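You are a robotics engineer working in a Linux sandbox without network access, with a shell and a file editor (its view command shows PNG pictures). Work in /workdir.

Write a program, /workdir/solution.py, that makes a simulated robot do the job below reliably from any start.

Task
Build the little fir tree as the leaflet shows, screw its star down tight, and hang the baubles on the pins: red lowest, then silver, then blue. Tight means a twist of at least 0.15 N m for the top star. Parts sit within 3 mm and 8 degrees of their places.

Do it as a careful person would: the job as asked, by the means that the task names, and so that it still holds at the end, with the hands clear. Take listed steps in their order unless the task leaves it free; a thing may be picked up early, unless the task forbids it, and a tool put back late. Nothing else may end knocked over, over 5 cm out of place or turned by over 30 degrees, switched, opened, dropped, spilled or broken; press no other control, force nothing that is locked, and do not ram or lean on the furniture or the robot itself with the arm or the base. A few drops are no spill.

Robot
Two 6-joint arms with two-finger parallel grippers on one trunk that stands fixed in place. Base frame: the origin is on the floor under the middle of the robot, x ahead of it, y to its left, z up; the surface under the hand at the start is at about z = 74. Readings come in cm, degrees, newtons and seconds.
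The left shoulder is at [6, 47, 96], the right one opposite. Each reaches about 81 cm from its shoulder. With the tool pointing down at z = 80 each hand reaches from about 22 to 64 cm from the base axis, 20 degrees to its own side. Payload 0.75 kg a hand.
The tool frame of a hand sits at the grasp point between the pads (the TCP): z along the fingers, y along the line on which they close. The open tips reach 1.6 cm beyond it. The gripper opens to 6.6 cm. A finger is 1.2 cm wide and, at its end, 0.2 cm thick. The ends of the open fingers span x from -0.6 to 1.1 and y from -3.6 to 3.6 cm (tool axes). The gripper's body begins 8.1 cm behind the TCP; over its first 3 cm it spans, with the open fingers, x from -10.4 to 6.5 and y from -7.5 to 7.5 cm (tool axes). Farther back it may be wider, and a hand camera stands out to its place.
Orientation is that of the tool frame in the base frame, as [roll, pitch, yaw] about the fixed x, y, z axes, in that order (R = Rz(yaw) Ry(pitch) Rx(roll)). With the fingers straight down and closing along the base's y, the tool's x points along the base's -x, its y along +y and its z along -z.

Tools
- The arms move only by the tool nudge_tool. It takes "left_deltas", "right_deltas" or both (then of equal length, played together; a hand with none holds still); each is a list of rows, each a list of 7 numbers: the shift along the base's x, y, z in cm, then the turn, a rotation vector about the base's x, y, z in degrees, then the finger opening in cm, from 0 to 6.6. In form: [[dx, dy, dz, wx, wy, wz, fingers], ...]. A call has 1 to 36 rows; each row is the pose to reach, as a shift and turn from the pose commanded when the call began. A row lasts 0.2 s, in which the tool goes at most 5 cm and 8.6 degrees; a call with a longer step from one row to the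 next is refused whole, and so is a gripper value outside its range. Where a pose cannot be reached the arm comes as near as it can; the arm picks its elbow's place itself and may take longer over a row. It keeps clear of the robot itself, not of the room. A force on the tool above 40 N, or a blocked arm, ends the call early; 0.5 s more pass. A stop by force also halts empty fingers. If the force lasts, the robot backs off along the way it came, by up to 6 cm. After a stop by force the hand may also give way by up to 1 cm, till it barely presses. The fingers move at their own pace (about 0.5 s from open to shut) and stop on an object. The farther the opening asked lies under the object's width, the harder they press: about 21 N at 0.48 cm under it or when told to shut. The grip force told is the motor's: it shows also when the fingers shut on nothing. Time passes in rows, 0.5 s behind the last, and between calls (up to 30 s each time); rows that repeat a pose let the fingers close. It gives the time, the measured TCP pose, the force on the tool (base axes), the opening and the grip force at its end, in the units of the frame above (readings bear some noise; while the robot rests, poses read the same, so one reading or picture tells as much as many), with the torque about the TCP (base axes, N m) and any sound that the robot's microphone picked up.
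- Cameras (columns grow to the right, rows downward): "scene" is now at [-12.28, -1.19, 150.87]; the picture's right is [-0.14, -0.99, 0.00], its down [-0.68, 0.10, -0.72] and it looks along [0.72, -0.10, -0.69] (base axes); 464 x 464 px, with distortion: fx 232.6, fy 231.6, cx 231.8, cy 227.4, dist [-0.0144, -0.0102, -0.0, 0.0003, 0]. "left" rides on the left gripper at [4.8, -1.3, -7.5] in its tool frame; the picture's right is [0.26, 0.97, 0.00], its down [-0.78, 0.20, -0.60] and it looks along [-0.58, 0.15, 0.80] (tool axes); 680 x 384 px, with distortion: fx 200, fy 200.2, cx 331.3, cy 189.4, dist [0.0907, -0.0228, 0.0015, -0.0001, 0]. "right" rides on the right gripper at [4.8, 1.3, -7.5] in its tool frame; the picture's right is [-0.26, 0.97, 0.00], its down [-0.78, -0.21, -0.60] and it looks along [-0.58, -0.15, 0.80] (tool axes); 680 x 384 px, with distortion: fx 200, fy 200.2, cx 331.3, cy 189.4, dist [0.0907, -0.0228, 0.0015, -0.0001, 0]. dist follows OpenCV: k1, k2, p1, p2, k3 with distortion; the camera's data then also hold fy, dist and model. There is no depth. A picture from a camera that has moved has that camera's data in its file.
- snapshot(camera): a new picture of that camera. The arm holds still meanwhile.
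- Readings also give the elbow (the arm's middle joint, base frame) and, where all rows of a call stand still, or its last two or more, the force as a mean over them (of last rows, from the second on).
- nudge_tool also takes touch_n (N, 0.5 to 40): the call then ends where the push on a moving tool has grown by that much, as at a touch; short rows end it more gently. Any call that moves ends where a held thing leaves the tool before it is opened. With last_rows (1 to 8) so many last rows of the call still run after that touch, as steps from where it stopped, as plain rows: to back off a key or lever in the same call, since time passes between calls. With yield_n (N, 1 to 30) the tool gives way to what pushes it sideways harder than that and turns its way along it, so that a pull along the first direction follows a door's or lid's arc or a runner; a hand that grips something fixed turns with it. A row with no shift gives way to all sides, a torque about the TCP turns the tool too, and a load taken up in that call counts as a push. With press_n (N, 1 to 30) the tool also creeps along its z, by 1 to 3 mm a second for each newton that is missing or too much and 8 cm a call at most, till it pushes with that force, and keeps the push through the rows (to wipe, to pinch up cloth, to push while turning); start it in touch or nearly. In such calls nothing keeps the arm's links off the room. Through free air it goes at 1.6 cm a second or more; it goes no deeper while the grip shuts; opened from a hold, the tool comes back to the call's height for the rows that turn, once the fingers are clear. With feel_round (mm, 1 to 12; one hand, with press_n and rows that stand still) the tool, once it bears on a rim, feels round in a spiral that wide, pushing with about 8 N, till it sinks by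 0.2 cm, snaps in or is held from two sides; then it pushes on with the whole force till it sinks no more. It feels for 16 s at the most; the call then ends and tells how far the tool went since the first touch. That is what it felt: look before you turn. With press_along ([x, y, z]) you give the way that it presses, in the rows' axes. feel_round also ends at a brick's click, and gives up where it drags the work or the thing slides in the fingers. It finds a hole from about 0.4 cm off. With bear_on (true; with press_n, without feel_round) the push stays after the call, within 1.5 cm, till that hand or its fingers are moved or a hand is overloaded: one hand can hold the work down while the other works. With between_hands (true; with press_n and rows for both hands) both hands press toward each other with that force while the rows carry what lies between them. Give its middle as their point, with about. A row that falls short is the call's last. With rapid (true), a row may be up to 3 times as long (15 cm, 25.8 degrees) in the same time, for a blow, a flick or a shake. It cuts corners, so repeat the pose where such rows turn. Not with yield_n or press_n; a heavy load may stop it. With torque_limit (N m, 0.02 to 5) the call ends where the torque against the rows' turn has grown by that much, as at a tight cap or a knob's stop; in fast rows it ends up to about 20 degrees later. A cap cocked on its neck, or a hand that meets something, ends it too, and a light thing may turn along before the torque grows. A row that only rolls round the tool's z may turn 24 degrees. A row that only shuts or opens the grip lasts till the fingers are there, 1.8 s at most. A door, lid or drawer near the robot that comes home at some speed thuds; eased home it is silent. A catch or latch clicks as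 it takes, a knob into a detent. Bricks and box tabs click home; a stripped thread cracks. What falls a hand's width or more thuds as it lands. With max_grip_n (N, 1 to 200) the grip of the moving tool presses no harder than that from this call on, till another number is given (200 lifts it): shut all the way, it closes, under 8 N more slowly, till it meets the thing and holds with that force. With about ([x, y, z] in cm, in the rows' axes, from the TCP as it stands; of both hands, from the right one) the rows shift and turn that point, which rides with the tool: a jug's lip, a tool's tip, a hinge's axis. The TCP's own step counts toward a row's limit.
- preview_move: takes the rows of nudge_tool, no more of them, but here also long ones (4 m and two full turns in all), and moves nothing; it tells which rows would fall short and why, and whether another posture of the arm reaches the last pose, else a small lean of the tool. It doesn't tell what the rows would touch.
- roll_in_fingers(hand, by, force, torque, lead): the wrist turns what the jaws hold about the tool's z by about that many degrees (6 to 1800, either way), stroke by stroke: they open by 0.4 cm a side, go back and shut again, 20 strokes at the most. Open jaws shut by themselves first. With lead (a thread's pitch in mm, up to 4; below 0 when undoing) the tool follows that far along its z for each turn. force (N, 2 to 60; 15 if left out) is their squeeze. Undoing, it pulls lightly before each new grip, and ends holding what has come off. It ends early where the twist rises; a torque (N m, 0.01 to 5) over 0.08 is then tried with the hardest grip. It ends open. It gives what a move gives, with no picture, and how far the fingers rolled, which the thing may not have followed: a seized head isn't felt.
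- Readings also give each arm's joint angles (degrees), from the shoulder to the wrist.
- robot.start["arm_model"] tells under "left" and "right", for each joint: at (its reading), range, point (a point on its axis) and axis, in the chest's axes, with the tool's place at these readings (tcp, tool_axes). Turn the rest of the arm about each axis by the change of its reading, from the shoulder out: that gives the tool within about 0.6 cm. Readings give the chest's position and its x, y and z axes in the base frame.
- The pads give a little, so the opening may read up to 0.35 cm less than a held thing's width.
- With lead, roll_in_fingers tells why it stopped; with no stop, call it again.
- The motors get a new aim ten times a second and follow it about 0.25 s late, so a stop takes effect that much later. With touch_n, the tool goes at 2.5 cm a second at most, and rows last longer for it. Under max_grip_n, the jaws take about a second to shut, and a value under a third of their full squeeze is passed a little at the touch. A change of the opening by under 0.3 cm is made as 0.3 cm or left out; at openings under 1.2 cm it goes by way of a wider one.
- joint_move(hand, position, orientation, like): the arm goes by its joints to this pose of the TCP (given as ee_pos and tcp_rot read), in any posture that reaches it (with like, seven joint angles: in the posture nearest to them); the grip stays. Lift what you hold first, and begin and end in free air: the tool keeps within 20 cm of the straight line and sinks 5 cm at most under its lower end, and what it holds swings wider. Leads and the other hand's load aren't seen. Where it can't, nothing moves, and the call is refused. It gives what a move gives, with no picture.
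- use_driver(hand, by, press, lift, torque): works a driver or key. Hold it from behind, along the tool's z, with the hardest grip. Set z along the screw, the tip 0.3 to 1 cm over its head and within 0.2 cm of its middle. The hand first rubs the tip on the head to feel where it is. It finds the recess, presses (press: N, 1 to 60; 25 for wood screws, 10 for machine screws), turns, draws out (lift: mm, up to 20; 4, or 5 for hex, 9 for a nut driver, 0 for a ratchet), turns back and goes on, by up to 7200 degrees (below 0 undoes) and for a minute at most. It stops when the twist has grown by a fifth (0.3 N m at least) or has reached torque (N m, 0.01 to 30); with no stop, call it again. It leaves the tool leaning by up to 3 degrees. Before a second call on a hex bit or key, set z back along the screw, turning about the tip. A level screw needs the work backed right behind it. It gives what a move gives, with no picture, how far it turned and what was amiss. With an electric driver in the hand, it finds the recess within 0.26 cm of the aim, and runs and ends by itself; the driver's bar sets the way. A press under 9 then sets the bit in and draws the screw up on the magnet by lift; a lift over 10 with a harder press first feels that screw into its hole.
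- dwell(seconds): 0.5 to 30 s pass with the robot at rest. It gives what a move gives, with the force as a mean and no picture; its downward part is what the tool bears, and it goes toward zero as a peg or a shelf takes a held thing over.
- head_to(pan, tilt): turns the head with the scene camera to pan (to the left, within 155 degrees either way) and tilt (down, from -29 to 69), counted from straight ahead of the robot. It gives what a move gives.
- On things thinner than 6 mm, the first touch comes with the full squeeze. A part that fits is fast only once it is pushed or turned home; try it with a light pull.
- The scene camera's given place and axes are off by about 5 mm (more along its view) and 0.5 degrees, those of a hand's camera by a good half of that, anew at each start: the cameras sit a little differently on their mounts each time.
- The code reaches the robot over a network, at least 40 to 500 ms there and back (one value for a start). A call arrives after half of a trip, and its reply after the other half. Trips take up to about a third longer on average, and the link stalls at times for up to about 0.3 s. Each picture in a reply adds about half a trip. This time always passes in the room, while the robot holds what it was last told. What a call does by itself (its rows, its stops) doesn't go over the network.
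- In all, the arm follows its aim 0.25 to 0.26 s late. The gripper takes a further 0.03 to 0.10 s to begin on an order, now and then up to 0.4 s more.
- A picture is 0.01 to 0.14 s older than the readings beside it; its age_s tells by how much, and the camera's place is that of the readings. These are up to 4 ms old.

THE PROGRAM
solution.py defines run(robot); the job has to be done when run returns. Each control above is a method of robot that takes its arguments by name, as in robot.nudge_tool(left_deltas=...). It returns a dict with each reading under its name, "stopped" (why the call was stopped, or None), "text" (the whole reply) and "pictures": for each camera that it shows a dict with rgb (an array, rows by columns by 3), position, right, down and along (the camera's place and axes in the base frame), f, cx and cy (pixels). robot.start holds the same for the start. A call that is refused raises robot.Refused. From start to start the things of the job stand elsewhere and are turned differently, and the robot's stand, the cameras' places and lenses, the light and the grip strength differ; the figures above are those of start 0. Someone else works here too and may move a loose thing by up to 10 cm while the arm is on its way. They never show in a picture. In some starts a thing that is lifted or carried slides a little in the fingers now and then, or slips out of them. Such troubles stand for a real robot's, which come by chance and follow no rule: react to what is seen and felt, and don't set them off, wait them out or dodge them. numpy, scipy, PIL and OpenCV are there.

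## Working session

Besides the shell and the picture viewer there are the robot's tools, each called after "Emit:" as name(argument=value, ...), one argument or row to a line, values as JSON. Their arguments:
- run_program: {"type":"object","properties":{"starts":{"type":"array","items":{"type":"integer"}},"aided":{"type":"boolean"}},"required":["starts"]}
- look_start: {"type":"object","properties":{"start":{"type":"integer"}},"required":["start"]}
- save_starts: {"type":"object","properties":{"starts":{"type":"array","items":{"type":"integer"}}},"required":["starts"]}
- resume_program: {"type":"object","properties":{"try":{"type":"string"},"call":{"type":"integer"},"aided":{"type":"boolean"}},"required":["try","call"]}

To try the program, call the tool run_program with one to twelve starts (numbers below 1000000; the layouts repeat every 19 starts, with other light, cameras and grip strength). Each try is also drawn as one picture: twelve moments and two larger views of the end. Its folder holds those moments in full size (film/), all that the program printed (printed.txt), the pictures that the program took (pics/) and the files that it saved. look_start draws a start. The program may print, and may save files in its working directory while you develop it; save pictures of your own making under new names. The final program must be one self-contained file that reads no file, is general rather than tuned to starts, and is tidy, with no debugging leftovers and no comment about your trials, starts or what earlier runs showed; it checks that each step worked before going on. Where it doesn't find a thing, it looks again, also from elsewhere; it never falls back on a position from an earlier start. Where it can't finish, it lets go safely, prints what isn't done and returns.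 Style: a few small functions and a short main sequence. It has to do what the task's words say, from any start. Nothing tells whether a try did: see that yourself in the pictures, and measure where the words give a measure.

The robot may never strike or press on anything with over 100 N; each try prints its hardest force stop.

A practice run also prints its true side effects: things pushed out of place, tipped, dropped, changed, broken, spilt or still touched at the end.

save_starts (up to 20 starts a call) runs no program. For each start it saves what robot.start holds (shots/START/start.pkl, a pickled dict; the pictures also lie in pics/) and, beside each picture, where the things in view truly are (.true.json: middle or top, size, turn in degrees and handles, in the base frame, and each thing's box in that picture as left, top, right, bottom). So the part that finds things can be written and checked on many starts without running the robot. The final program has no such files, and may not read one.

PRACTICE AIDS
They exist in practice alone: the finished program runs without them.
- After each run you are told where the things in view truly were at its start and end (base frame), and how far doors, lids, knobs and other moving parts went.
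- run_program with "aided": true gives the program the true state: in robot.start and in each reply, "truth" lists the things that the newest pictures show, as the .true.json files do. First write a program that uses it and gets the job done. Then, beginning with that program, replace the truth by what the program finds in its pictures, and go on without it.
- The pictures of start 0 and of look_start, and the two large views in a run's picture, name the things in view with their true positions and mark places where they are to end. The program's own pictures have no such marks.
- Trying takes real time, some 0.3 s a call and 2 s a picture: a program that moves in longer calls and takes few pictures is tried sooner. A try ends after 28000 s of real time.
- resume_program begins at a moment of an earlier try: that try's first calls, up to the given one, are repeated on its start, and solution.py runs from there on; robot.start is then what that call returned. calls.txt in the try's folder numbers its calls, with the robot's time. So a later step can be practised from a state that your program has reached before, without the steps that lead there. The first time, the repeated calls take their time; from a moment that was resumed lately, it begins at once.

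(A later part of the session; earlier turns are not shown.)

View /workdir/w/a.png

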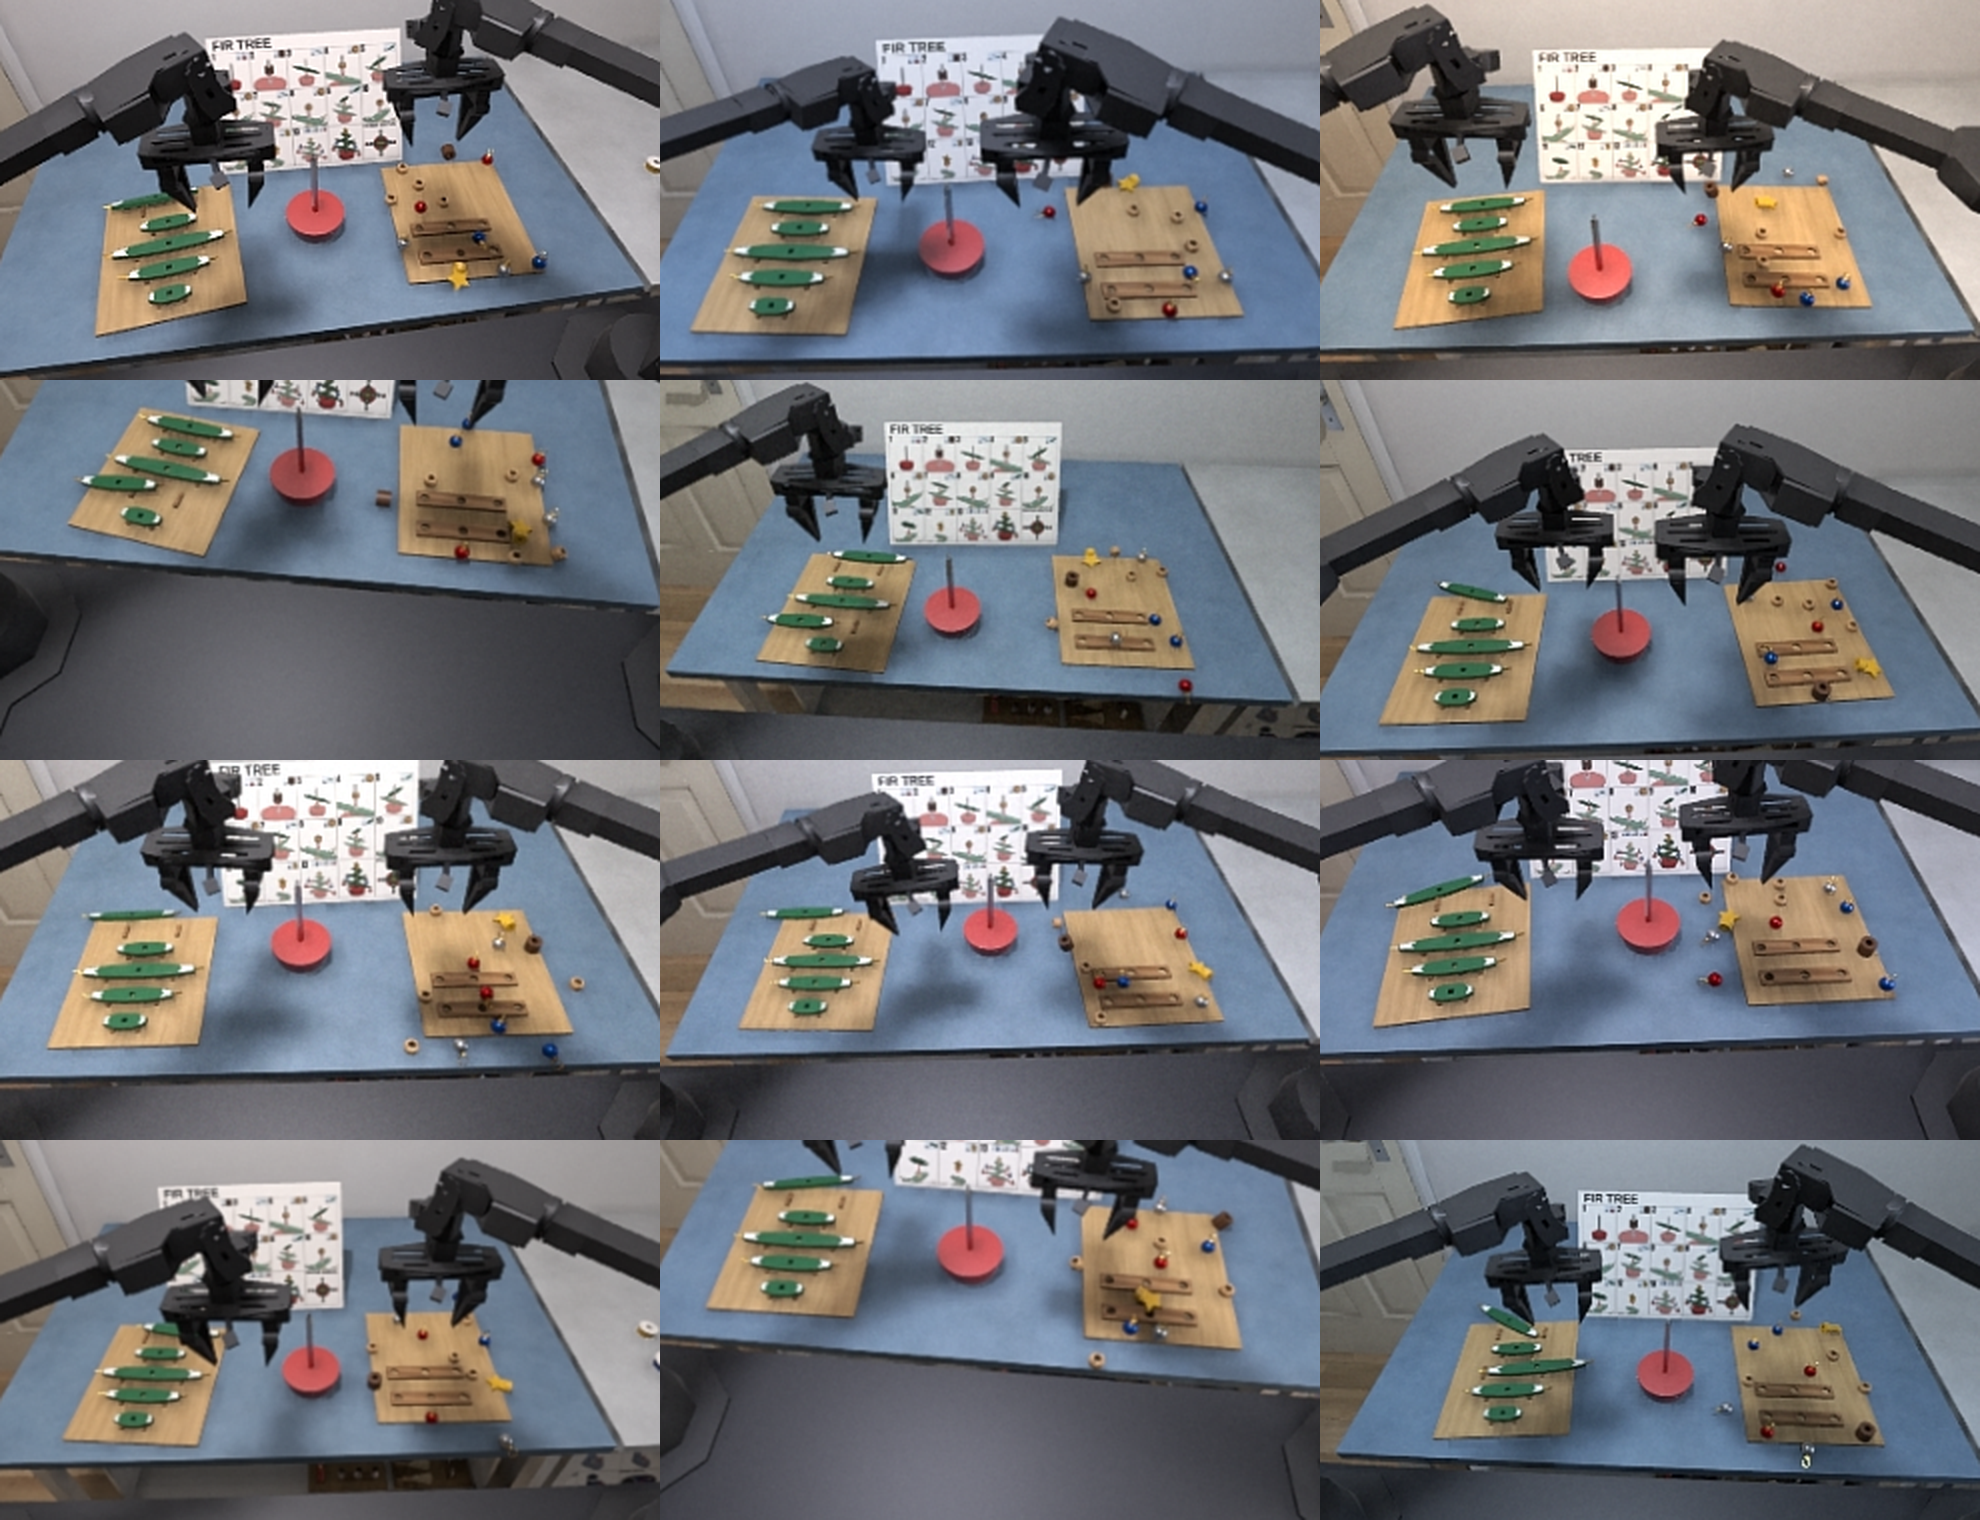

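```bash
cd /workdir; cat > w/truth.py <<'E'
import json,glob,sys
ab={'blue ring bauble':'B','red ring bauble':'R','silver ring bauble':'S','spacer bead':'bead','trunk sleeve':'slv','top star':'STAR','tree stand':'stand','longest bough':'b1','long bough':'b2','medium bough':'b3','short bough':'b4','shortest bough':'b5'}
for s in range(8,19):
    seen={}
    for c in ['scene','left','right']:
        d=json.load(open(f'shots/{s}/pics/000_{c}.true.json'))
        for t in d['things']:
            seen[(t['name'],tuple(t['centre']))]=t
    print(s,'; '.join('%s %.0f,%.0f,%.1f t%d'%(ab.get(seen[k]['name'],seen[k]['name']),*seen[k]['centre'],seen[k]['tilt'])+(' y%d'%seen[k]['yaw'] if 'bough' in k[0] else '') for k in sorted(seen)))
E
python3 w/truth.py; python3 -c "
from PIL import Image
ims=[Image.open(f'shots/{s}/pics/000_scene.png').crop((70,150,400,340)).resize((495,285),Image.LANCZOS) for s in range(12,19)]
W=Image.new('RGB',(495*3,285*3))
for i,m in enumerate(ims): W.paste(m,(495*(i%3),285*(i//3)))
W.save('w/a.png')
"
```

```text
8 B 32,-44,77.1 t0; b2 58,38,75.4 t0 y113; b1 44,32,76.2 t0 y-84; b3 39,31,76.2 t0 y-84; R 35,-14,75.1 t100; R 48,-28,75.7 t111; b4 50,32,76.1 t0 y-84; b5 34,31,76.1 t0 y-84; S 44,-15,75.0 t108; S 55,-40,77.1 t0; bead 53,-30,75.7 t0; bead 55,-15,74.9 t180; bead 57,-31,75.7 t0; bead 59,-21,75.7 t0; stand 47,-3,83.9 t0; slv 40,-43,76.1 t0
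9 B 71,-36,74.9 t112; b2 59,30,76.2 t0 y-99; b1 47,34,76.2 t0 y-94; b3 42,34,76.2 t0 y-94; R 35,-22,77.1 t0; R 56,-24,77.1 t0; b4 53,34,76.1 t0 y-94; b5 36,35,76.1 t0 y-94; S 30,-35,74.7 t123; S 62,-20,77.1 t0; bead 45,-33,75.7 t0; bead 50,-30,75.7 t0; bead 53,-13,75.7 t0; bead 61,-36,75.7 t0; stand 46,1,83.9 t0; slv 44,-12,76.1 t0
10 B 50,-36,77.1 t0; b2 60,43,75.2 t13 y105; b1 44,40,76.2 t0 y-89; b3 39,39,76.2 t0 y-89; R 45,-27,77.1 t0; R 54,-22,77.1 t0; b4 50,40,76.1 t0 y-89; b5 34,39,76.1 t0 y-89; S 31,-25,77.1 t0; S 59,-28,77.1 t0; bead 25,-15,74.9 t180; bead 40,-38,75.7 t0; bead 44,-12,75.2 t27; bead 50,-27,75.7 t0; stand 44,8,83.9 t0; slv 57,-40,75.8 t25
11 B 52,-22,77.1 t0; b2 58,35,75.4 t0 y-119; b1 44,25,76.2 t2 y-83; b3 38,30,76.2 t0 y-85; R 31,-22,77.1 t0; R 46,-33,77.1 t0; b4 49,31,76.1 t0 y-85; b5 32,29,76.1 t0 y-85; S 27,-28,75.0 t109; S 36,-14,74.9 t112; bead 42,-44,75.7 t0; bead 43,-20,75.7 t0; bead 50,-40,75.7 t0; bead 63,-34,74.9 t180; stand 43,-2,83.9 t0; slv 31,-40,76.1 t0
12 B 59,-28,77.1 t0; b2 54,36,76.2 t0 y-83; b1 43,34,76.2 t0 y-83; b3 38,34,76.2 t0 y-83; R 26,-26,75.0 t105; R 30,-16,77.1 t0; b4 49,35,76.1 t0 y-83; b5 32,33,76.1 t0 y-83; S 52,-36,77.1 t0; S 59,-18,77.1 t0; bead 42,-39,75.7 t0; bead 46,-21,75.7 t0; bead 54,-19,75.7 t0; bead 58,-37,75.7 t0; stand 45,10,83.9 t0; slv 44,-33,76.1 t0
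13 B 64,-18,74.9 t111; b2 54,39,76.2 t0 y-89; b1 43,39,76.2 t0 y-89; b3 37,39,76.2 t0 y-89; R 30,-13,77.1 t0; R 48,-14,77.1 t0; b4 48,39,76.1 t0 y-89; b5 32,38,76.1 t0 y-89; S 39,-11,76.2 t83; S 39,-32,77.1 t0; bead 45,-33,75.7 t0; bead 45,-28,75.7 t0; bead 49,-8,75.7 t0; bead 55,-8,75.7 t0; stand 39,14,83.9 t0; slv 56,-32,76.1 t0
14 B 39,-10,77.1 t0; b2 57,42,75.5 t6 y-121; b1 42,41,76.2 t0 y-93; b3 36,41,76.2 t0 y-93; R 56,-26,77.1 t0; R 58,-10,77.1 t0; b4 47,41,76.1 t0 y-93; b5 30,41,76.1 t0 y-93; S 47,-27,75.8 t108; S 53,-33,77.1 t0; bead 31,-12,75.7 t0; bead 38,-18,75.7 t0; bead 46,-20,75.7 t0; bead 59,-32,75.7 t0; stand 45,5,83.9 t0; slv 59,-15,76.1 t0
15 B 43,-13,74.9 t110; b2 59,38,75.1 t18 y96; b1 43,29,76.2 t0 y-89; b3 37,29,76.2 t0 y-89; R 52,-38,77.1 t0; R 58,-30,77.1 t0; b4 48,29,76.1 t0 y-89; b5 32,29,76.1 t0 y-89; S 36,-39,77.1 t0; S 51,-18,77.1 t0; bead 30,-28,75.7 t0; bead 41,-41,75.7 t0; bead 44,-34,75.7 t0; bead 44,-28,75.7 t0; stand 53,4,83.9 t0; slv 50,-27,76.1 t0
16 B 50,-33,77.1 t0; b2 53,23,76.2 t0 y-92; b1 42,24,76.2 t0 y-92; b3 37,24,76.2 t0 y-92; R 24,-22,74.7 t129; R 39,-19,77.1 t0; b4 48,23,76.1 t0 y-92; b5 31,24,76.1 t0 y-92; S 30,-39,77.1 t0; S 41,-43,77.1 t0; bead 44,-34,75.7 t0; bead 54,-48,74.9 t180; bead 59,-42,75.7 t0; bead 62,-22,75.3 t146; stand 40,0,83.9 t0; slv 53,-20,76.1 t0
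17 B 51,-34,77.1 t0; b2 59,34,76.2 t0 y-93; b1 48,35,76.2 t0 y-93; b3 42,35,76.2 t0 y-93; R 40,-38,77.1 t0; R 44,-18,76.5 t68; b4 53,35,76.1 t0 y-93; b5 37,36,76.1 t0 y-93; S 37,-16,77.1 t0; S 49,-14,77.1 t0; bead 35,-22,75.7 t0; bead 43,-9,74.9 t180; bead 48,-43,74.9 t180; bead 69,-36,74.9 t180; stand 45,4,83.9 t0; slv 56,-22,76.1 t0
18 B 51,-41,77.1 t0; b2 57,38,75.9 t18 y113; b1 44,32,76.2 t0 y-85; b3 38,32,76.2 t0 y-85; R 29,-37,77.1 t0; R 46,-33,76.1 t91; b4 49,33,76.1 t0 y-85; b5 33,31,76.1 t0 y-85; S 36,-41,77.1 t0; S 39,-20,77.1 t2; bead 34,-16,75.2 t90; bead 50,-16,75.3 t54; bead 51,-28,75.7 t0; bead 60,-32,75.2 t90; stand 39,5,83.9 t0; slv 57,-16,75.5 t90
```

View /workdir/w/a.png

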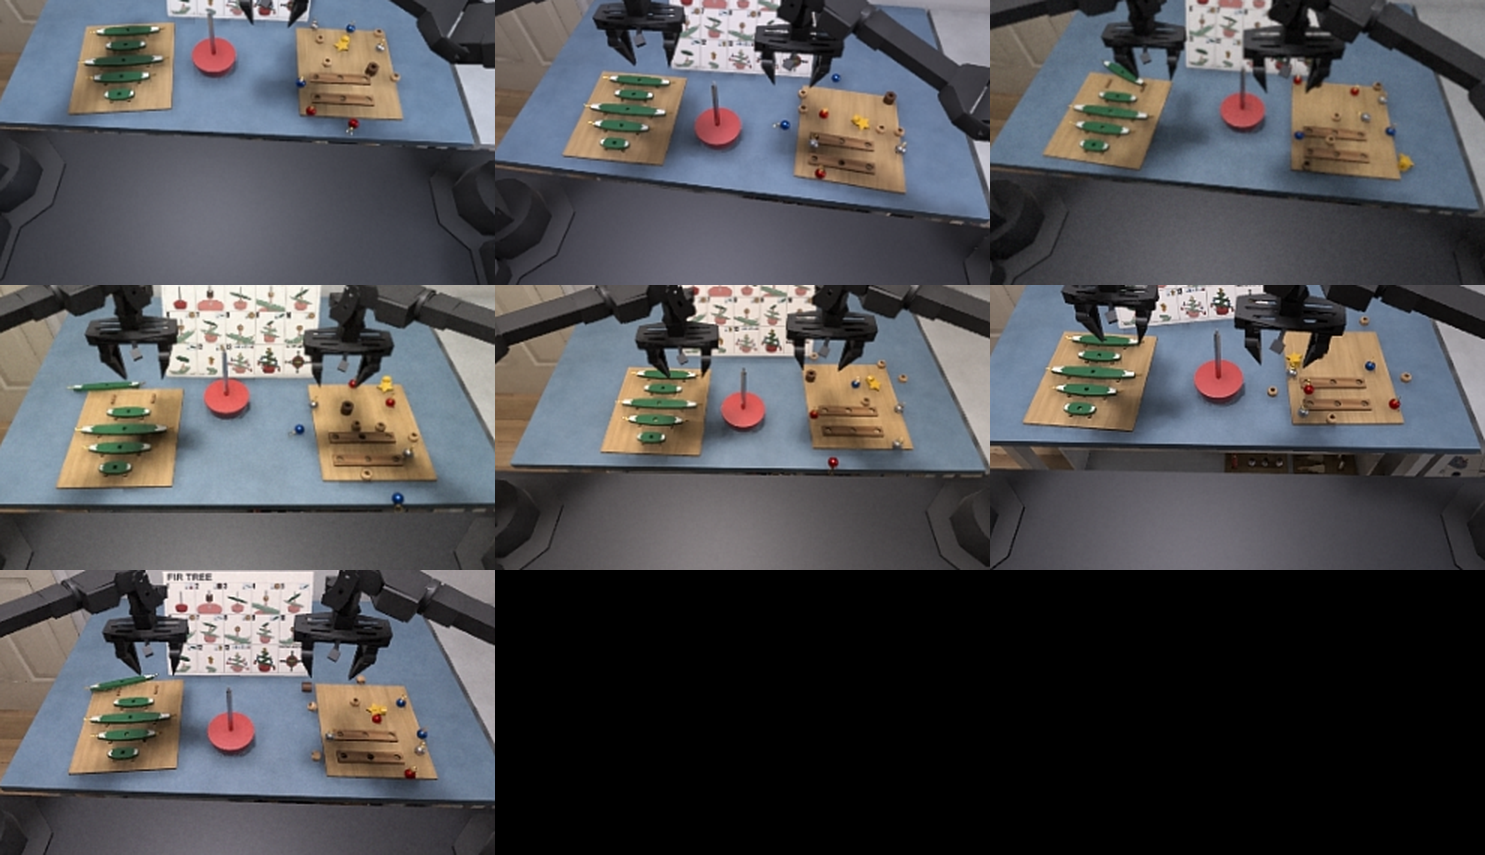

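```bash
cd /workdir; cat > w/lib0.py <<'E'
import numpy as np, cv2, pickle, time
from scipy.spatial.transform import Rotation as Rot
np.set_printoptions(precision=2, suppress=True, linewidth=160)
def rpy(a): return Rot.from_euler('xyz', a, degrees=True).as_matrix()
def rv(a): return Rot.from_rotvec(a, degrees=True).as_matrix()
def torv(R): return Rot.from_matrix(R).as_rotvec(degrees=True)
DOWN=rpy([180,0,180])
class Arm:
    def __init__(s, robot, name):
        s.r=robot; s.n=name; s.take(robot.start); s.cp=s.p.copy(); s.cR=s.R.copy(); s.g=6.6
    def take(s,d):
        s.d=d; s.p=np.array(d[s.n+'_ee_pos']); s.R=rpy(d[s.n+'_tcp_rot']); s.f=np.array(d[s.n+'_force']); s.w=d[s.n+'_grip_width']; s.q=d[s.n+'_joint angles']
    def go(s,p=None,R=None,g=None,step=3.0,astep=7.0,hold=0,**kw):
        p=s.cp if p is None else np.array(p,float); R=s.cR if R is None else R
        if g is not None: s.g=g
        dp=p-s.cp; dw=torv(R@s.cR.T)
        n=max(1,int(np.ceil(max(np.linalg.norm(dp)/step,np.linalg.norm(dw)/astep))))
        rows=[[*(dp*k/n),*(dw*k/n),s.g] for k in range(1,n+1)]
        rows+=[rows[-1]]*hold
        rows=[[float(x) for x in r] for r in rows]
        d=s.r.nudge_tool(**{s.n+'_deltas':rows},**kw)
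        s.take(d); s.cp=p.copy(); s.cR=R.copy()
        print(s.n,'t',d['time'],'cmd',s.cp,'err',s.p-s.cp,torv(s.R@s.cR.T),'F',s.f,'w',s.w,'q',s.q,d['stopped'],list(d.get('pictures',{})))
        return d
E
cat > w/e1.py <<'E'
def run(robot):
    L=Arm(robot,'left'); R=Arm(robot,'right')
    d=L.go([35,35,105],DOWN); print(d['text']); print(d.keys())
    R.go([45,-5,105],DOWN)
    d=robot.snapshot(camera='scene'); print(d['text']); print(d.keys())
    robot.snapshot(camera='right')
    for y in (-4,6,16):
        R.go([62,y,100],rv([0,-20,0])@DOWN)
        robot.snapshot(camera='right')
    for y in (16,6,-4):
        R.go([62,y,92],rv([0,-20,0])@DOWN)
        robot.snapshot(camera='right')
    R.go([58,-4,104],DOWN)
E
cat w/lib0.py w/e1.py > solution.py
python3 - <<'E'
import json,numpy as np
c=json.load(open('/workdir/shots/4/pics/000_scene.json'))
def ray(u,v):
    return np.array(c['along'])+np.array(c['right'])*(u-c['cx'])/c['f']+np.array(c['down'])*(v-c['cy'])/c['fy']
p=np.array(c['position'])
for u,v in [(890,543),(1058,543),(885,423),(1062,423)]:
    u=(u-660)/2+70; v=(v-380)/2+150
    r=ray(u,v); print([ (p+r*(z-p[2])/r[2]).round(1) for z in (74,85,92)])
E
```

```text
[array([69.3, 27.4, 74. ]), array([57.7, 23.5, 85. ]), array([50.3, 21. , 92. ])]
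[array([ 71. , -15.3,  74. ]), array([ 59.1, -13. ,  85. ]), array([ 51.6, -11.6,  92. ])]
[array([132.4,  41.7,  74. ]), array([111.7,  35.7,  85. ]), array([98.6, 32. , 92. ])]
[array([134.9, -22.1,  74. ]), array([113.9, -18.9,  85. ]), array([100.5, -16.9,  92. ])]
```

Emit:
run_program(
  starts=[4],
)

```text
start 4: the program ran to its end; ended at 21 s after 17 calls; force stops 0; side effects: none; picture: runs/003_start4/film.png
truly, at the start (base frame, cm): tree stand middle [44.6, 9.4, 83.9], turned 158.0 degrees; trunk sleeve middle [55.6, -16.8, 76.1], turned -11.0 degrees; longest bough middle [46.4, 33.6, 76.2], turned -93.0 degrees; spacer bead middle [43.6, -11.5, 75.3], turned 118.0 degrees; long bough middle [60.9, 31.3, 75.4], turned -92.0 degrees; spacer bead middle [57.6, -30.7, 75.7], turned 48.0 degrees; medium bough middle [41.0, 41.1, 76.0], turned 85.0 degrees; short bough middle [51.9, 33.4, 76.1], turned -93.0 degrees; spacer bead middle [59.3, -38.3, 75.7], turned -88.0 degrees; shortest bough middle [35.4, 34.2, 76.1], turned -93.0 degrees; red ring bauble middle [29.6, -35.8, 74.9], turned 82.0 degrees; red ring bauble middle [52.3, -20.3, 75.7], turned 175.0 degrees; silver ring bauble middle [39.5, -24.5, 77.5], turned -76.0 degrees; blue ring bauble middle [39.8, -36.2, 77.1], turned 19.0 degrees; blue ring bauble middle [45.0, -33.3, 77.1], turned -105.0 degrees; top star middle [62.5, -22.1, 75.7], turned -93.0 degrees
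truly, at the end (base frame, cm): tree stand middle [44.6, 9.4, 83.9], turned 158.0 degrees; trunk sleeve middle [55.6, -16.8, 76.1], turned -11.0 degrees; longest bough middle [46.4, 33.6, 76.2], turned -93.0 degrees; spacer bead middle [43.6, -11.5, 75.3], turned 118.0 degrees; long bough middle [60.9, 31.3, 75.4], turned -92.0 degrees; spacer bead middle [57.6, -30.7, 75.7], turned 48.0 degrees; medium bough middle [41.0, 41.1, 76.0], turned 85.0 degrees; spacer bead middle [66.1, -28.5, 75.2], turned -89.0 degrees; short bough middle [51.9, 33.4, 76.1], turned -93.0 degrees; spacer bead middle [59.3, -38.3, 75.7], turned -88.0 degrees; shortest bough middle [35.4, 34.2, 76.1], turned -93.0 degrees; red ring bauble middle [29.6, -35.8, 74.9], turned 82.0 degrees; red ring bauble middle [52.3, -20.3, 75.7], turned 175.0 degrees; silver ring bauble middle [39.5, -24.5, 77.5], turned -76.0 degrees; silver ring bauble middle [63.3, -34.3, 77.1], turned 7.0 degrees; blue ring bauble middle [39.8, -36.2, 77.1], turned 19.0 degrees
0.8, 0.0, 87.5, 22.5] None []
time: 1.7
left_ee_pos: [35.26, 35.0, 104.92]
left_tcp_rot: [179.7, -0.5, -179.8]
left_force: [1.7, -2.0, 0.9]
left_torque: [0.03, 0.09, -0.02]
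left_grip_width: 6.6
left_grip_force: 0.1
left_joint angles: [22.3, -7.7, 0.0, 100.8, 0.0, 87.5, 22.5]
left_elbow: [7.81, 46.3, 126.51]
right_ee_pos: [35.09, -68.85, 106.92]
right_tcp_rot: [179.0, -1.3, 179.8]
right_force: [-0.1, -0.5, -0.4]
right_torque: [0.01, 0.04, 0.01]
right_grip_width: 6.6
right_grip_force: 0.1
right_joint angles: [-36.9, 1.9, 0.0, 86.0, 0.0, 93.7, -36.8]
right_elbow: [11.6, -51.2, 125.78]
left joints allow a turn about the tool's z of: [190.0, -150.0]
chest position: [-0.0, 0.02, 96.01]
chest axes: [[1.0, 0.0, 0.0], [0.0, 1.0, 0.0], [0.0, 0.0, 1.0]]
head pan, tilt: [2.3, 42.0]
dict_keys(['stopped', 'text', 'time', 'left_ee_pos', 'left_tcp_rot', 'left_force', 'left_torque', 'left_grip_width', 'left_grip_force', 'left_joint angles', 'left_elbow', 'right_ee_pos', 'right_tcp_rot', 'right_force', 'right_torque', 'right_grip_width', 'right_grip_force', 'right_joint angles', 'right_elbow', "left joints allow a turn about the tool's z of", 'chest position', 'chest axes', 'head pan, tilt', 'pictures'])
right t 6.8 cmd [ 45.  -5. 105.] err [-0.93 -5.36  0.01] [-1.   0.4  0.2] F [-1.5 -1.4  0.2] w 6.6 q [44.1, 48.5, 0.0, 14.7, -0.5, 117.9, 43.6] None []
taken
dict_keys(['stopped', 'text', 'taken', 'pictures'])
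right t 8.9 cmd [ 62.  -4. 100.] err [-17.61  -6.26   4.26] [-1.42 20.1  -0.05] F [1.6 1.8 0.5] w 6.6 q [44.1, 48.0, 0.0, 17.1, -1.0, 115.9, 43.4] None []
right t 10.5 cmd [ 62.   6. 100.] err [-17.61 -16.31   4.63] [-1.12 19.8   0.  ] F [0.8 1.1 0.6] w 6.6 q [44.1, 47.9, 0.0, 16.5, -1.0, 116.2, 43.4] None []
right t 12.2 cmd [ 62.  16. 100.] err [-17.65 -26.26   4.61] [-1.12 19.8   0.  ] F [ 0.4 -0.1  0.7] w 6.6 q [44.1, 48.0, 0.0, 16.5, -1.1, 116.2, 43.4] None []
right t 14.2 cmd [62. 16. 92.] err [-17.85 -26.47   3.37] [-2.04 20.49 -0.04] F [4.4 3.5 0.5] w 6.6 q [44.2, 38.9, 0.0, 51.7, -1.1, 91.2, 43.8] None []
right t 16.4 cmd [62.  6. 92.] err [-17.76 -26.47   3.84] [-1.59 20.4  -0.27] F [2.8 2.6 0. ] w 6.6 q [35.2, 23.6, 0.0, 76.6, -1.1, 81.0, 35.4] None []
right t 18.6 cmd [62. -4. 92.] err [-17.81 -26.25   4.23] [-1.21 20.5  -0.11] F [3.  1.4 0.4] w 6.6 q [24.1, 13.9, 0.0, 90.6, -1.0, 76.5, 24.3] None []
right t 21.2 cmd [ 58.  -4. 104.] err [-17.98 -26.48   4.86] [-1.06 19.2  -0.01] F [-3.4 -1.  -1.5] w 6.6 q [22.6, 16.7, 0.0, 64.3, 7.1, 117.1, 24.8] None []
```

```bash
cd /workdir; ls runs/003_start4 runs/003_start4/*/; cat runs/003_start4/calls.txt | cut -c1-200 | head -8
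```

```text
runs/003_start4:
calls.txt
film
film.png
pics
printed.txt
solution.py

runs/003_start4/film/:
00_0s.png
01_0s.png
02_7s.png
03_7s.png
04_7s.png
05_7s.png
06_12s.png
07_12s.png
08_19s.png
09_19s.png
10_21s.png
11_21s.png

runs/003_start4/pics/:
000_left.json
000_left.png
000_right.json
000_right.png
000_scene.json
000_scene.png
004_scene.json
004_scene.png
005_right.json
005_right.png
007_right.json
007_right.png
009_right.json
009_right.png
012_right.json
012_right.png
014_right.json
014_right.png
016_right.json
016_right.png
019_right.json
019_right.png
1 1.7 s nudge_tool
2 6.8 s nudge_tool
3 7.2 s snapshot
4 7.7 s snapshot
5 8.9 s nudge_tool
6 9.2 s snapshot
7 10.5 s nudge_tool
8 10.9 s snapshot
```

View /workdir/runs/003_start4/film.png

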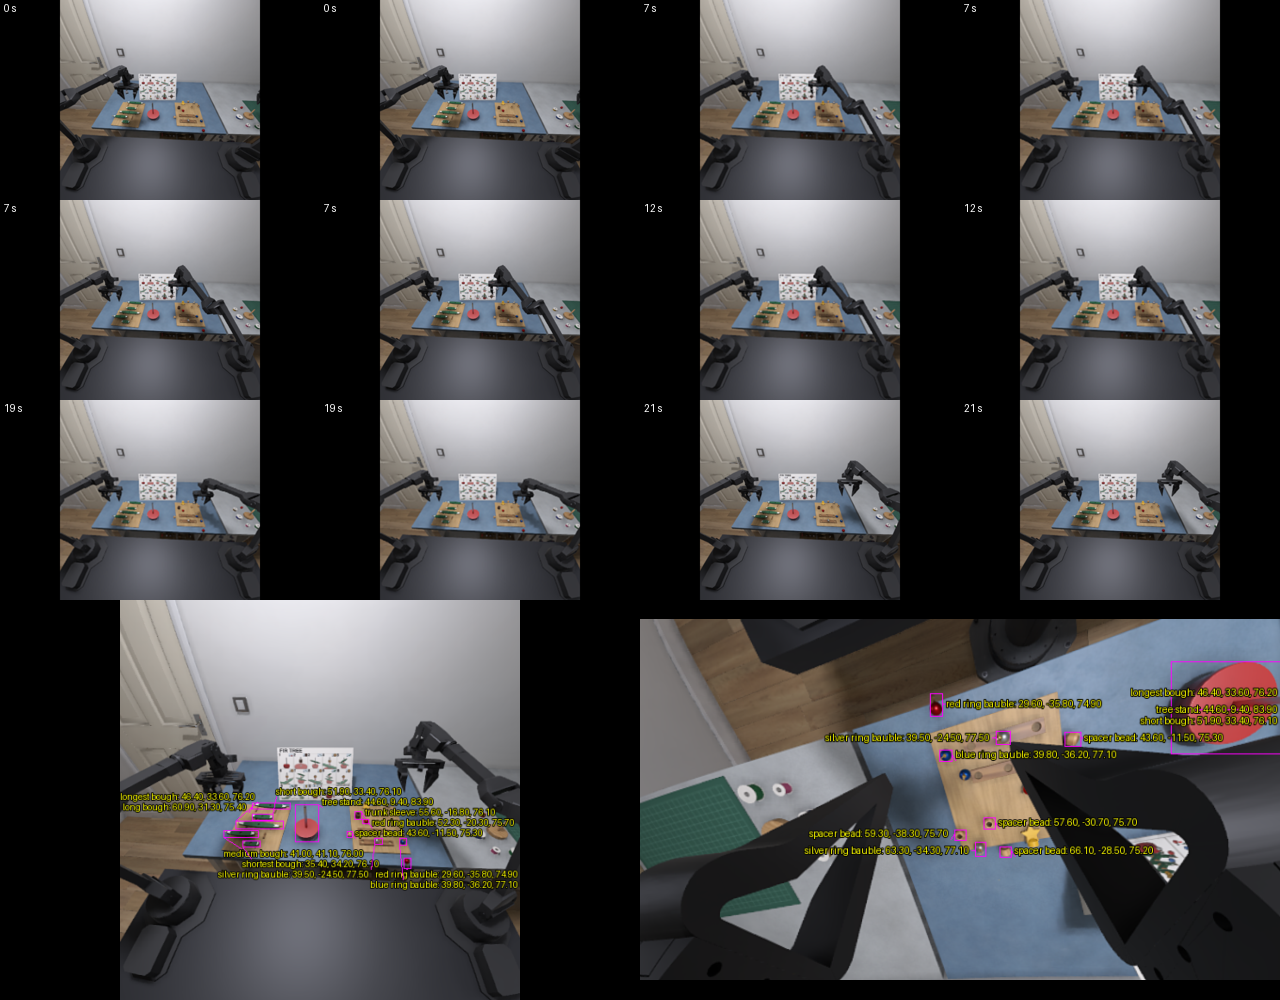

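```bash
cd /workdir; cat > w/lib0.py <<'E'
import numpy as np, cv2, pickle, time
from scipy.spatial.transform import Rotation as Rot
np.set_printoptions(precision=2, suppress=True, linewidth=160)
def rpy(a): return Rot.from_euler('xyz', a, degrees=True).as_matrix()
def rv(a): return Rot.from_rotvec(a, degrees=True).as_matrix()
def torv(R): return Rot.from_matrix(R).as_rotvec(degrees=True)
def Rz(a): return rv([0,0,a])
def Ry(a): return rv([0,a,0])
def Rx(a): return rv([a,0,0])
DOWN=rpy([180,0,180])
def tool(head,pitch,roll=0):
    "z heading head, pitch below level; roll 0: camera on top"
    return Rz(head)@Ry(90+pitch)@Rz(180+roll)
L1,L2,L3,BEND=30.59,30.0,19.97,11.31
def fk(side,q):
    s=1 if side=='left' else -1
    S=np.array([6,47*s,96.]); B=Rz(-s*q[0])
    E=S+B@Ry(q[1]+BEND)@[0,0,L1]
    F=B@Ry(q[1]+q[3]); W=E+F@[0,0,L2]
    R=F@Rz(-s*q[4])@Ry(q[5])@Rz(-s*q[6])
    return W+R[:,2]*L3,R,E
def ik(side,p,R,flip=False):
    s=1 if side=='left' else -1
    S=np.array([6,47*s,96.]); w=np.array(p)-L3*R[:,2]-S
    h=np.degrees(np.arctan2(w[1],w[0])); d=np.linalg.norm(w)
    if d>L1+L2-0.01: return None
    e=np.degrees(np.arccos((d*d-L1*L1-L2*L2)/(2*L1*L2)))
    a=np.degrees(np.arccos((d*d+L1*L1-L2*L2)/(2*L1*d)))
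    q1=np.degrees(np.arctan2(np.hypot(w[0],w[1]),w[2]))-a-BEND; q3=e+BEND
    M=(Rz(h)@Ry(q1+q3)).T@R
    q4,q5,q6=Rot.from_matrix(M).as_euler('ZYZ',degrees=True)
    if flip: q4,q5,q6=(q4%360-180),-q5,(q6%360-180)
    return np.array([-s*h,q1,0,q3,-s*q4,q5,-s*q6])
class Arm:
    def __init__(s, robot, name):
        s.r=robot; s.n=name; s.take(robot.start); s.cp=s.p.copy(); s.cR=s.R.copy(); s.g=6.6
    def take(s,d):
        s.d=d; s.p=np.array(d[s.n+'_ee_pos']); s.R=rpy(d[s.n+'_tcp_rot']); s.f=np.array(d[s.n+'_force']); s.w=d[s.n+'_grip_width']; s.q=d[s.n+'_joint angles']
    def jm(s,p,R,flip=False):
        q=ik(s.n,p,R,flip)
        d=s.r.joint_move(hand=s.n,position=[float(x) for x in p],orientation=[float(x) for x in Rot.from_matrix(R).as_euler('xyz',degrees=True)],like=[float(x) for x in q])
        s.take(d); s.cp=np.array(p,float); s.cR=R.copy()
        print(s.n,'JM t',d['time'],'cmd',s.cp,'err',s.p-s.cp,torv(s.R@s.cR.T),'F',s.f,'q',s.q,q,d['stopped'])
        return d
    def go(s,p=None,R=None,g=None,step=3.0,astep=7.0,hold=0,**kw):
        p=s.cp if p is None else np.array(p,float); R=s.cR if R is None else R
        if g is not None: s.g=g
        dp=p-s.cp; dw=torv(R@s.cR.T)
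        n=max(1,int(np.ceil(max(np.linalg.norm(dp)/step,np.linalg.norm(dw)/astep))))
        rows=[[*(dp*k/n),*(dw*k/n),s.g] for k in range(1,n+1)]
        rows+=[rows[-1]]*hold
        rows=[[float(x) for x in r] for r in rows]
        d=s.r.nudge_tool(**{s.n+'_deltas':rows},**kw)
        s.take(d); s.cp=p.copy(); s.cR=R.copy()
        print(s.n,'t',d['time'],'cmd',s.cp,'err',s.p-s.cp,torv(s.R@s.cR.T),'F',s.f,'w',s.w,'q',s.q,d['stopped'])
        return d
E
cat > w/t.py <<'E'
exec(open('w/lib0.py').read())
for s in (0,1,4):
    d=pickle.load(open(f'shots/{s}/start.pkl','rb'))
    for n in ('left','right'):
        p,R,E=fk(n,d[n+'_joint angles']); print(p-d[n+'_ee_pos'],torv(R@rpy(d[n+'_tcp_rot']).T),E-d[n+'_elbow'],ik(n,p,R)-d[n+'_joint angles'])
print(tool(0,0),tool(0,90))
for y in (-6,6): print(ik('right',[64,y,88],tool(30,25)),ik('right',[64,y,88],tool(30,25),True))
E
python3 w/t.py
```

```text
[-0.02 -0.07 -0.05] [ 0.06  0.03 -0.1 ] [-0.02 -0.03  0.01] [ 0.  0.  0. -0. -0.  0.  0.]
[0.04 0.03 0.01] [ 0.07 -0.02  0.  ] [ 0.06  0.03 -0.05] [-0. -0.  0.  0. -0. -0. -0.]
[ 0.04 -0.02 -0.01] [0.03 0.05 0.  ] [ 0.01  0.02 -0.01] [-0. -0.  0.  0.  0. -0. -0.]
[ 0.04  0.03 -0.05] [ 0.01  0.02 -0.07] [ 0.01 -0.    0.  ] [ 0.  0.  0. -0.  0. -0.  0.]
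[ 0.03 -0.01  0.02] [ 0.03 -0.02 -0.01] [ 0.05 -0.03  0.  ] [ 0. -0.  0. -0.  0.  0.  0.]
[ 0.02 -0.02 -0.  ] [-0.02  0.04  0.11] [-0.01  0.    0.  ] [-0.  0.  0.  0. -0.  0. -0.]
[[-0. -0.  1.]
 [ 0. -1.  0.]
 [ 1.  0.  0.]] [[ 1.  0.  0.]
 [ 0. -1.  0.]
 [ 0.  0. -1.]]
[  37.05   49.6     0.     69.16 -119.23    7.32  -57.58] [ 37.05  49.6    0.    69.16  60.77  -7.32 122.42]
None None
```

```bash
cd /workdir; cat > w/e1.py <<'E'
def run(robot):
    L=Arm(robot,'left'); R=Arm(robot,'right')
    L.go([35,40,105],DOWN)
    R.jm([55,-20,100],tool(20,25))
    robot.snapshot(camera='right')
    for p in ([68,-8,98],[66,-8,90],[63,-8,83]):
        R.go(p,tool(20,20)); robot.snapshot(camera='right')
    R.go([50,-25,100],tool(20,30))
    L.jm([55,32,100],tool(-15,25))
    for p in ([70,20,98],[68,20,90],[65,20,83],[65,11,83],[68,11,90],[68,11,98]):
        L.go(p,tool(-20,20)); robot.snapshot(camera='left')
E
cat w/lib0.py w/e1.py > solution.py
cat > w/t.py <<'E'
exec(open('w/lib0.py').read())
for p in ([68,-8,98],[66,-8,90],[63,-8,83]): print(ik('right',p,tool(20,20)))
for p in ([70,20,98],[68,20,90],[65,20,83],[65,11,83],[68,11,90],[68,11,98]): print(ik('left',p,tool(-20,20)))
E
python3 w/t.py
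```

```text
[  36.29   46.75    0.     57.43  -67.25   16.61 -107.93]
[  37.56   50.      0.     67.5  -111.26   17.71  -61.61]
[  39.61   54.08    0.     75.   -132.83   25.48  -37.29]
[  23.94   37.35    0.     74.93 -121.11    4.32  -57.47]
[  24.89   41.96    0.     83.65 -163.31   16.18  -14.39]
[  26.45   47.05    0.     90.73 -167.11   28.27   -9.18]
[  35.57   53.68    0.     75.87 -141.11   23.68  -31.01]
[  33.69   49.76    0.     67.98 -118.81   14.71  -55.61]
[ 33.69  42.7    0.    65.05 -77.96  13.15 -97.59]
```

```bash
cd /workdir; sed -i 's/R.go(p,/R.jm(p,/; s/L.go(p,/L.jm(p,/; s/R.go(\[50/R.jm([50/' w/e1.py; cat w/lib0.py w/e1.py > solution.py
cat > w/sheet.py <<'E'
import sys,glob
from PIL import Image, ImageDraw
# usage: sheet.py out cols scale files...
out,cols,sc=sys.argv[1],int(sys.argv[2]),float(sys.argv[3]); fs=sys.argv[4:]
crop=None
if fs[0].startswith('crop='): crop=tuple(int(x) for x in fs[0][5:].split(',')); fs=fs[1:]
ims=[]
for f in fs:
    m=Image.open(f).convert('RGB')
    if crop: m=m.crop(crop)
    m=m.resize((int(m.width*sc),int(m.height*sc)),Image.BICUBIC); ImageDraw.Draw(m).text((3,3),f.split('/')[-1][:-4],fill=(255,255,0)); ims.append(m)
w=max(m.width for m in ims); h=max(m.height for m in ims)
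W=Image.new('RGB',(w*cols,h*((len(ims)+cols-1)//cols)))
for i,m in enumerate(ims): W.paste(m,(w*(i%cols),h*(i//cols)))
W.save(out)
E
```

```text
(no output)
```

Emit:
run_program(
  starts=[4],
)

```text
start 4: the program ran to its end; ended at 33 s after 23 calls; force stops 0; side effects: none; picture: runs/004_start4/film.png
truly, at the start (base frame, cm): tree stand middle [44.6, 9.4, 83.9], turned 158.0 degrees; trunk sleeve middle [55.6, -16.8, 76.1], turned -11.0 degrees; longest bough middle [46.4, 33.6, 76.2], turned -93.0 degrees; spacer bead middle [43.6, -11.5, 75.3], turned 118.0 degrees; long bough middle [60.9, 31.3, 75.4], turned -92.0 degrees; spacer bead middle [57.6, -30.7, 75.7], turned 48.0 degrees; medium bough middle [41.0, 41.1, 76.0], turned 85.0 degrees; short bough middle [51.9, 33.4, 76.1], turned -93.0 degrees; spacer bead middle [59.3, -38.3, 75.7], turned -88.0 degrees; shortest bough middle [35.4, 34.2, 76.1], turned -93.0 degrees; red ring bauble middle [29.6, -35.8, 74.9], turned 82.0 degrees; red ring bauble middle [52.3, -20.3, 75.7], turned 175.0 degrees; silver ring bauble middle [39.5, -24.5, 77.5], turned -76.0 degrees; blue ring bauble middle [39.8, -36.2, 77.1], turned 19.0 degrees; blue ring bauble middle [45.0, -33.3, 77.1], turned -105.0 degrees; top star middle [62.5, -22.1, 75.7], turned -93.0 degrees
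truly, at the end (base frame, cm): tree stand middle [44.6, 9.4, 83.9], turned 158.0 degrees; trunk sleeve middle [55.6, -16.8, 76.1], turned -11.0 degrees; longest bough middle [46.4, 33.6, 76.2], turned -93.0 degrees; spacer bead middle [43.6, -11.5, 75.3], turned 118.0 degrees; long bough middle [60.9, 31.3, 75.4], turned -92.0 degrees; spacer bead middle [57.6, -30.7, 75.7], turned 48.0 degrees; medium bough middle [41.0, 41.1, 76.0], turned 85.0 degrees; spacer bead middle [66.1, -28.5, 75.2], turned -89.0 degrees; short bough middle [51.9, 33.4, 76.1], turned -93.0 degrees; shortest bough middle [35.4, 34.2, 76.1], turned -93.0 degrees; red ring bauble middle [29.6, -35.8, 74.9], turned 82.0 degrees; red ring bauble middle [52.3, -20.3, 75.7], turned 175.0 degrees; silver ring bauble middle [39.5, -24.5, 77.5], turned -76.0 degrees; silver ring bauble middle [63.3, -34.3, 77.1], turned 7.0 degrees; blue ring bauble middle [39.8, -36.2, 77.1], turned 19.0 degrees; blue ring bauble middle [45.0, -33.3, 77.1], turned -105.0 degrees
.1, -10.6, 0.0, 103.8, 0.3, 87.3, 13.2] None
right JM t 5.3 cmd [ 55. -20. 100.] err [ 0.02 -0.04 -0.27] [ 0.06  0.34 -0.24] F [0.1 0.1 0.5] q [33.1, 13.1, 0.0, 108.3, -114.5, 13.2, -59.0] [  33.04   12.76    0.    108.33 -114.69   13.01  -59.15] None
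right JM t 7.8 cmd [68. -8. 98.] err [-0.2  -0.22 -1.39] [-1.1   1.19  0.11] F [-2.7 -1.6  1.2] q [36.2, 47.2, 0.0, 58.5, -67.2, 16.6, -108.2] [  36.29   46.75    0.     57.43  -67.25   16.61 -107.93] None
right JM t 10.4 cmd [66. -8. 90.] err [-0.04 -0.13 -0.75] [-0.2   0.78 -0.31] F [1.  1.1 0.7] q [37.5, 50.6, 0.0, 67.4, -110.0, 17.7, -62.5] [  37.56   50.      0.     67.5  -111.26   17.71  -61.61] None
right JM t 12.4 cmd [63. -8. 83.] err [-0.13 -0.03 -0.57] [-0.11  0.71  0.08] F [ 1.  -0.5  1.4] q [39.6, 54.5, 0.0, 75.0, -132.8, 25.2, -37.1] [  39.61   54.08    0.     75.   -132.83   25.48  -37.29] None
right JM t 15.1 cmd [ 50. -25. 100.] err [ 0.11  0.06 -1.26] [-0.92  1.15 -0.17] F [ 2.9  0.9 -1.8] q [30.3, 2.9, 0.0, 120.7, -100.7, 9.3, -74.1] [  30.1     1.19    0.    120.77 -100.12    8.87  -74.67] None
left JM t 19.4 cmd [ 55.  32. 100.] err [ 0.   -0.11 -0.19] [-0.13  0.34  0.05] F [-0.1 -1.   1.1] q [18.2, 4.9, 0.0, 119.7, -163.0, 9.7, -15.2] [  18.12    4.67    0.    119.77 -163.18    9.82  -15.27] None
left JM t 21.3 cmd [70. 20. 98.] err [-0.27  0.22 -1.21] [0.65 0.93 0.05] F [-2.7  0.6  0.9] q [23.9, 37.7, 0.0, 76.1, -126.0, 4.6, -52.8] [  23.94   37.35    0.     74.93 -121.11    4.32  -57.47] None
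left JM t 23.8 cmd [68. 20. 90.] err [-0.03  0.14 -0.61] [0.17 0.89 0.23] F [ 0.8 -0.5  1.1] q [24.8, 42.4, 0.0, 83.6, -162.4, 15.8, -15.0] [  24.89   41.96    0.     83.65 -163.31   16.18  -14.39] None
left JM t 25.7 cmd [65. 20. 83.] err [-0.07  0.1  -0.47] [0.37 0.72 0.08] F [ 1.  -0.9  1.3] q [26.4, 47.4, 0.0, 90.6, -166.9, 27.7, -9.5] [  26.45   47.05    0.     90.73 -167.11   28.27   -9.18] None
left JM t 27.9 cmd [65. 11. 83.] err [-0.53  0.12 -1.11] [ 0.58  0.96 -0.34] F [-2.9  2.7  1.6] q [35.7, 54.2, 0.0, 76.8, -142.0, 23.8, -30.2] [  35.57   53.68    0.     75.87 -141.11   23.68  -31.01] None
left JM t 29.9 cmd [68. 11. 90.] err [-0.63  0.32 -3.67] [ 1.87  2.71 -0.05] F [ 0.2 -0.2 -2.1] q [33.8, 52.2, 0.0, 68.9, -119.1, 14.8, -55.4] [  33.69   49.76    0.     67.98 -118.81   14.71  -55.61] None
left JM t 32.4 cmd [68. 11. 98.] err [-0.25  0.18 -3.85] [1.97 2.56 0.03] F [ 0.2 -0.8 -0.9] q [33.7, 45.2, 0.0, 66.1, -79.7, 13.2, -96.0] [ 33.69  42.7    0.    65.05 -77.96  13.15 -97.59] None
```

```bash
cd /workdir; python3 w/sheet.py w/a.png 3 1 $(ls runs/004_start4/pics/*.png | grep -v 000_)
```

```text
(no output)
```

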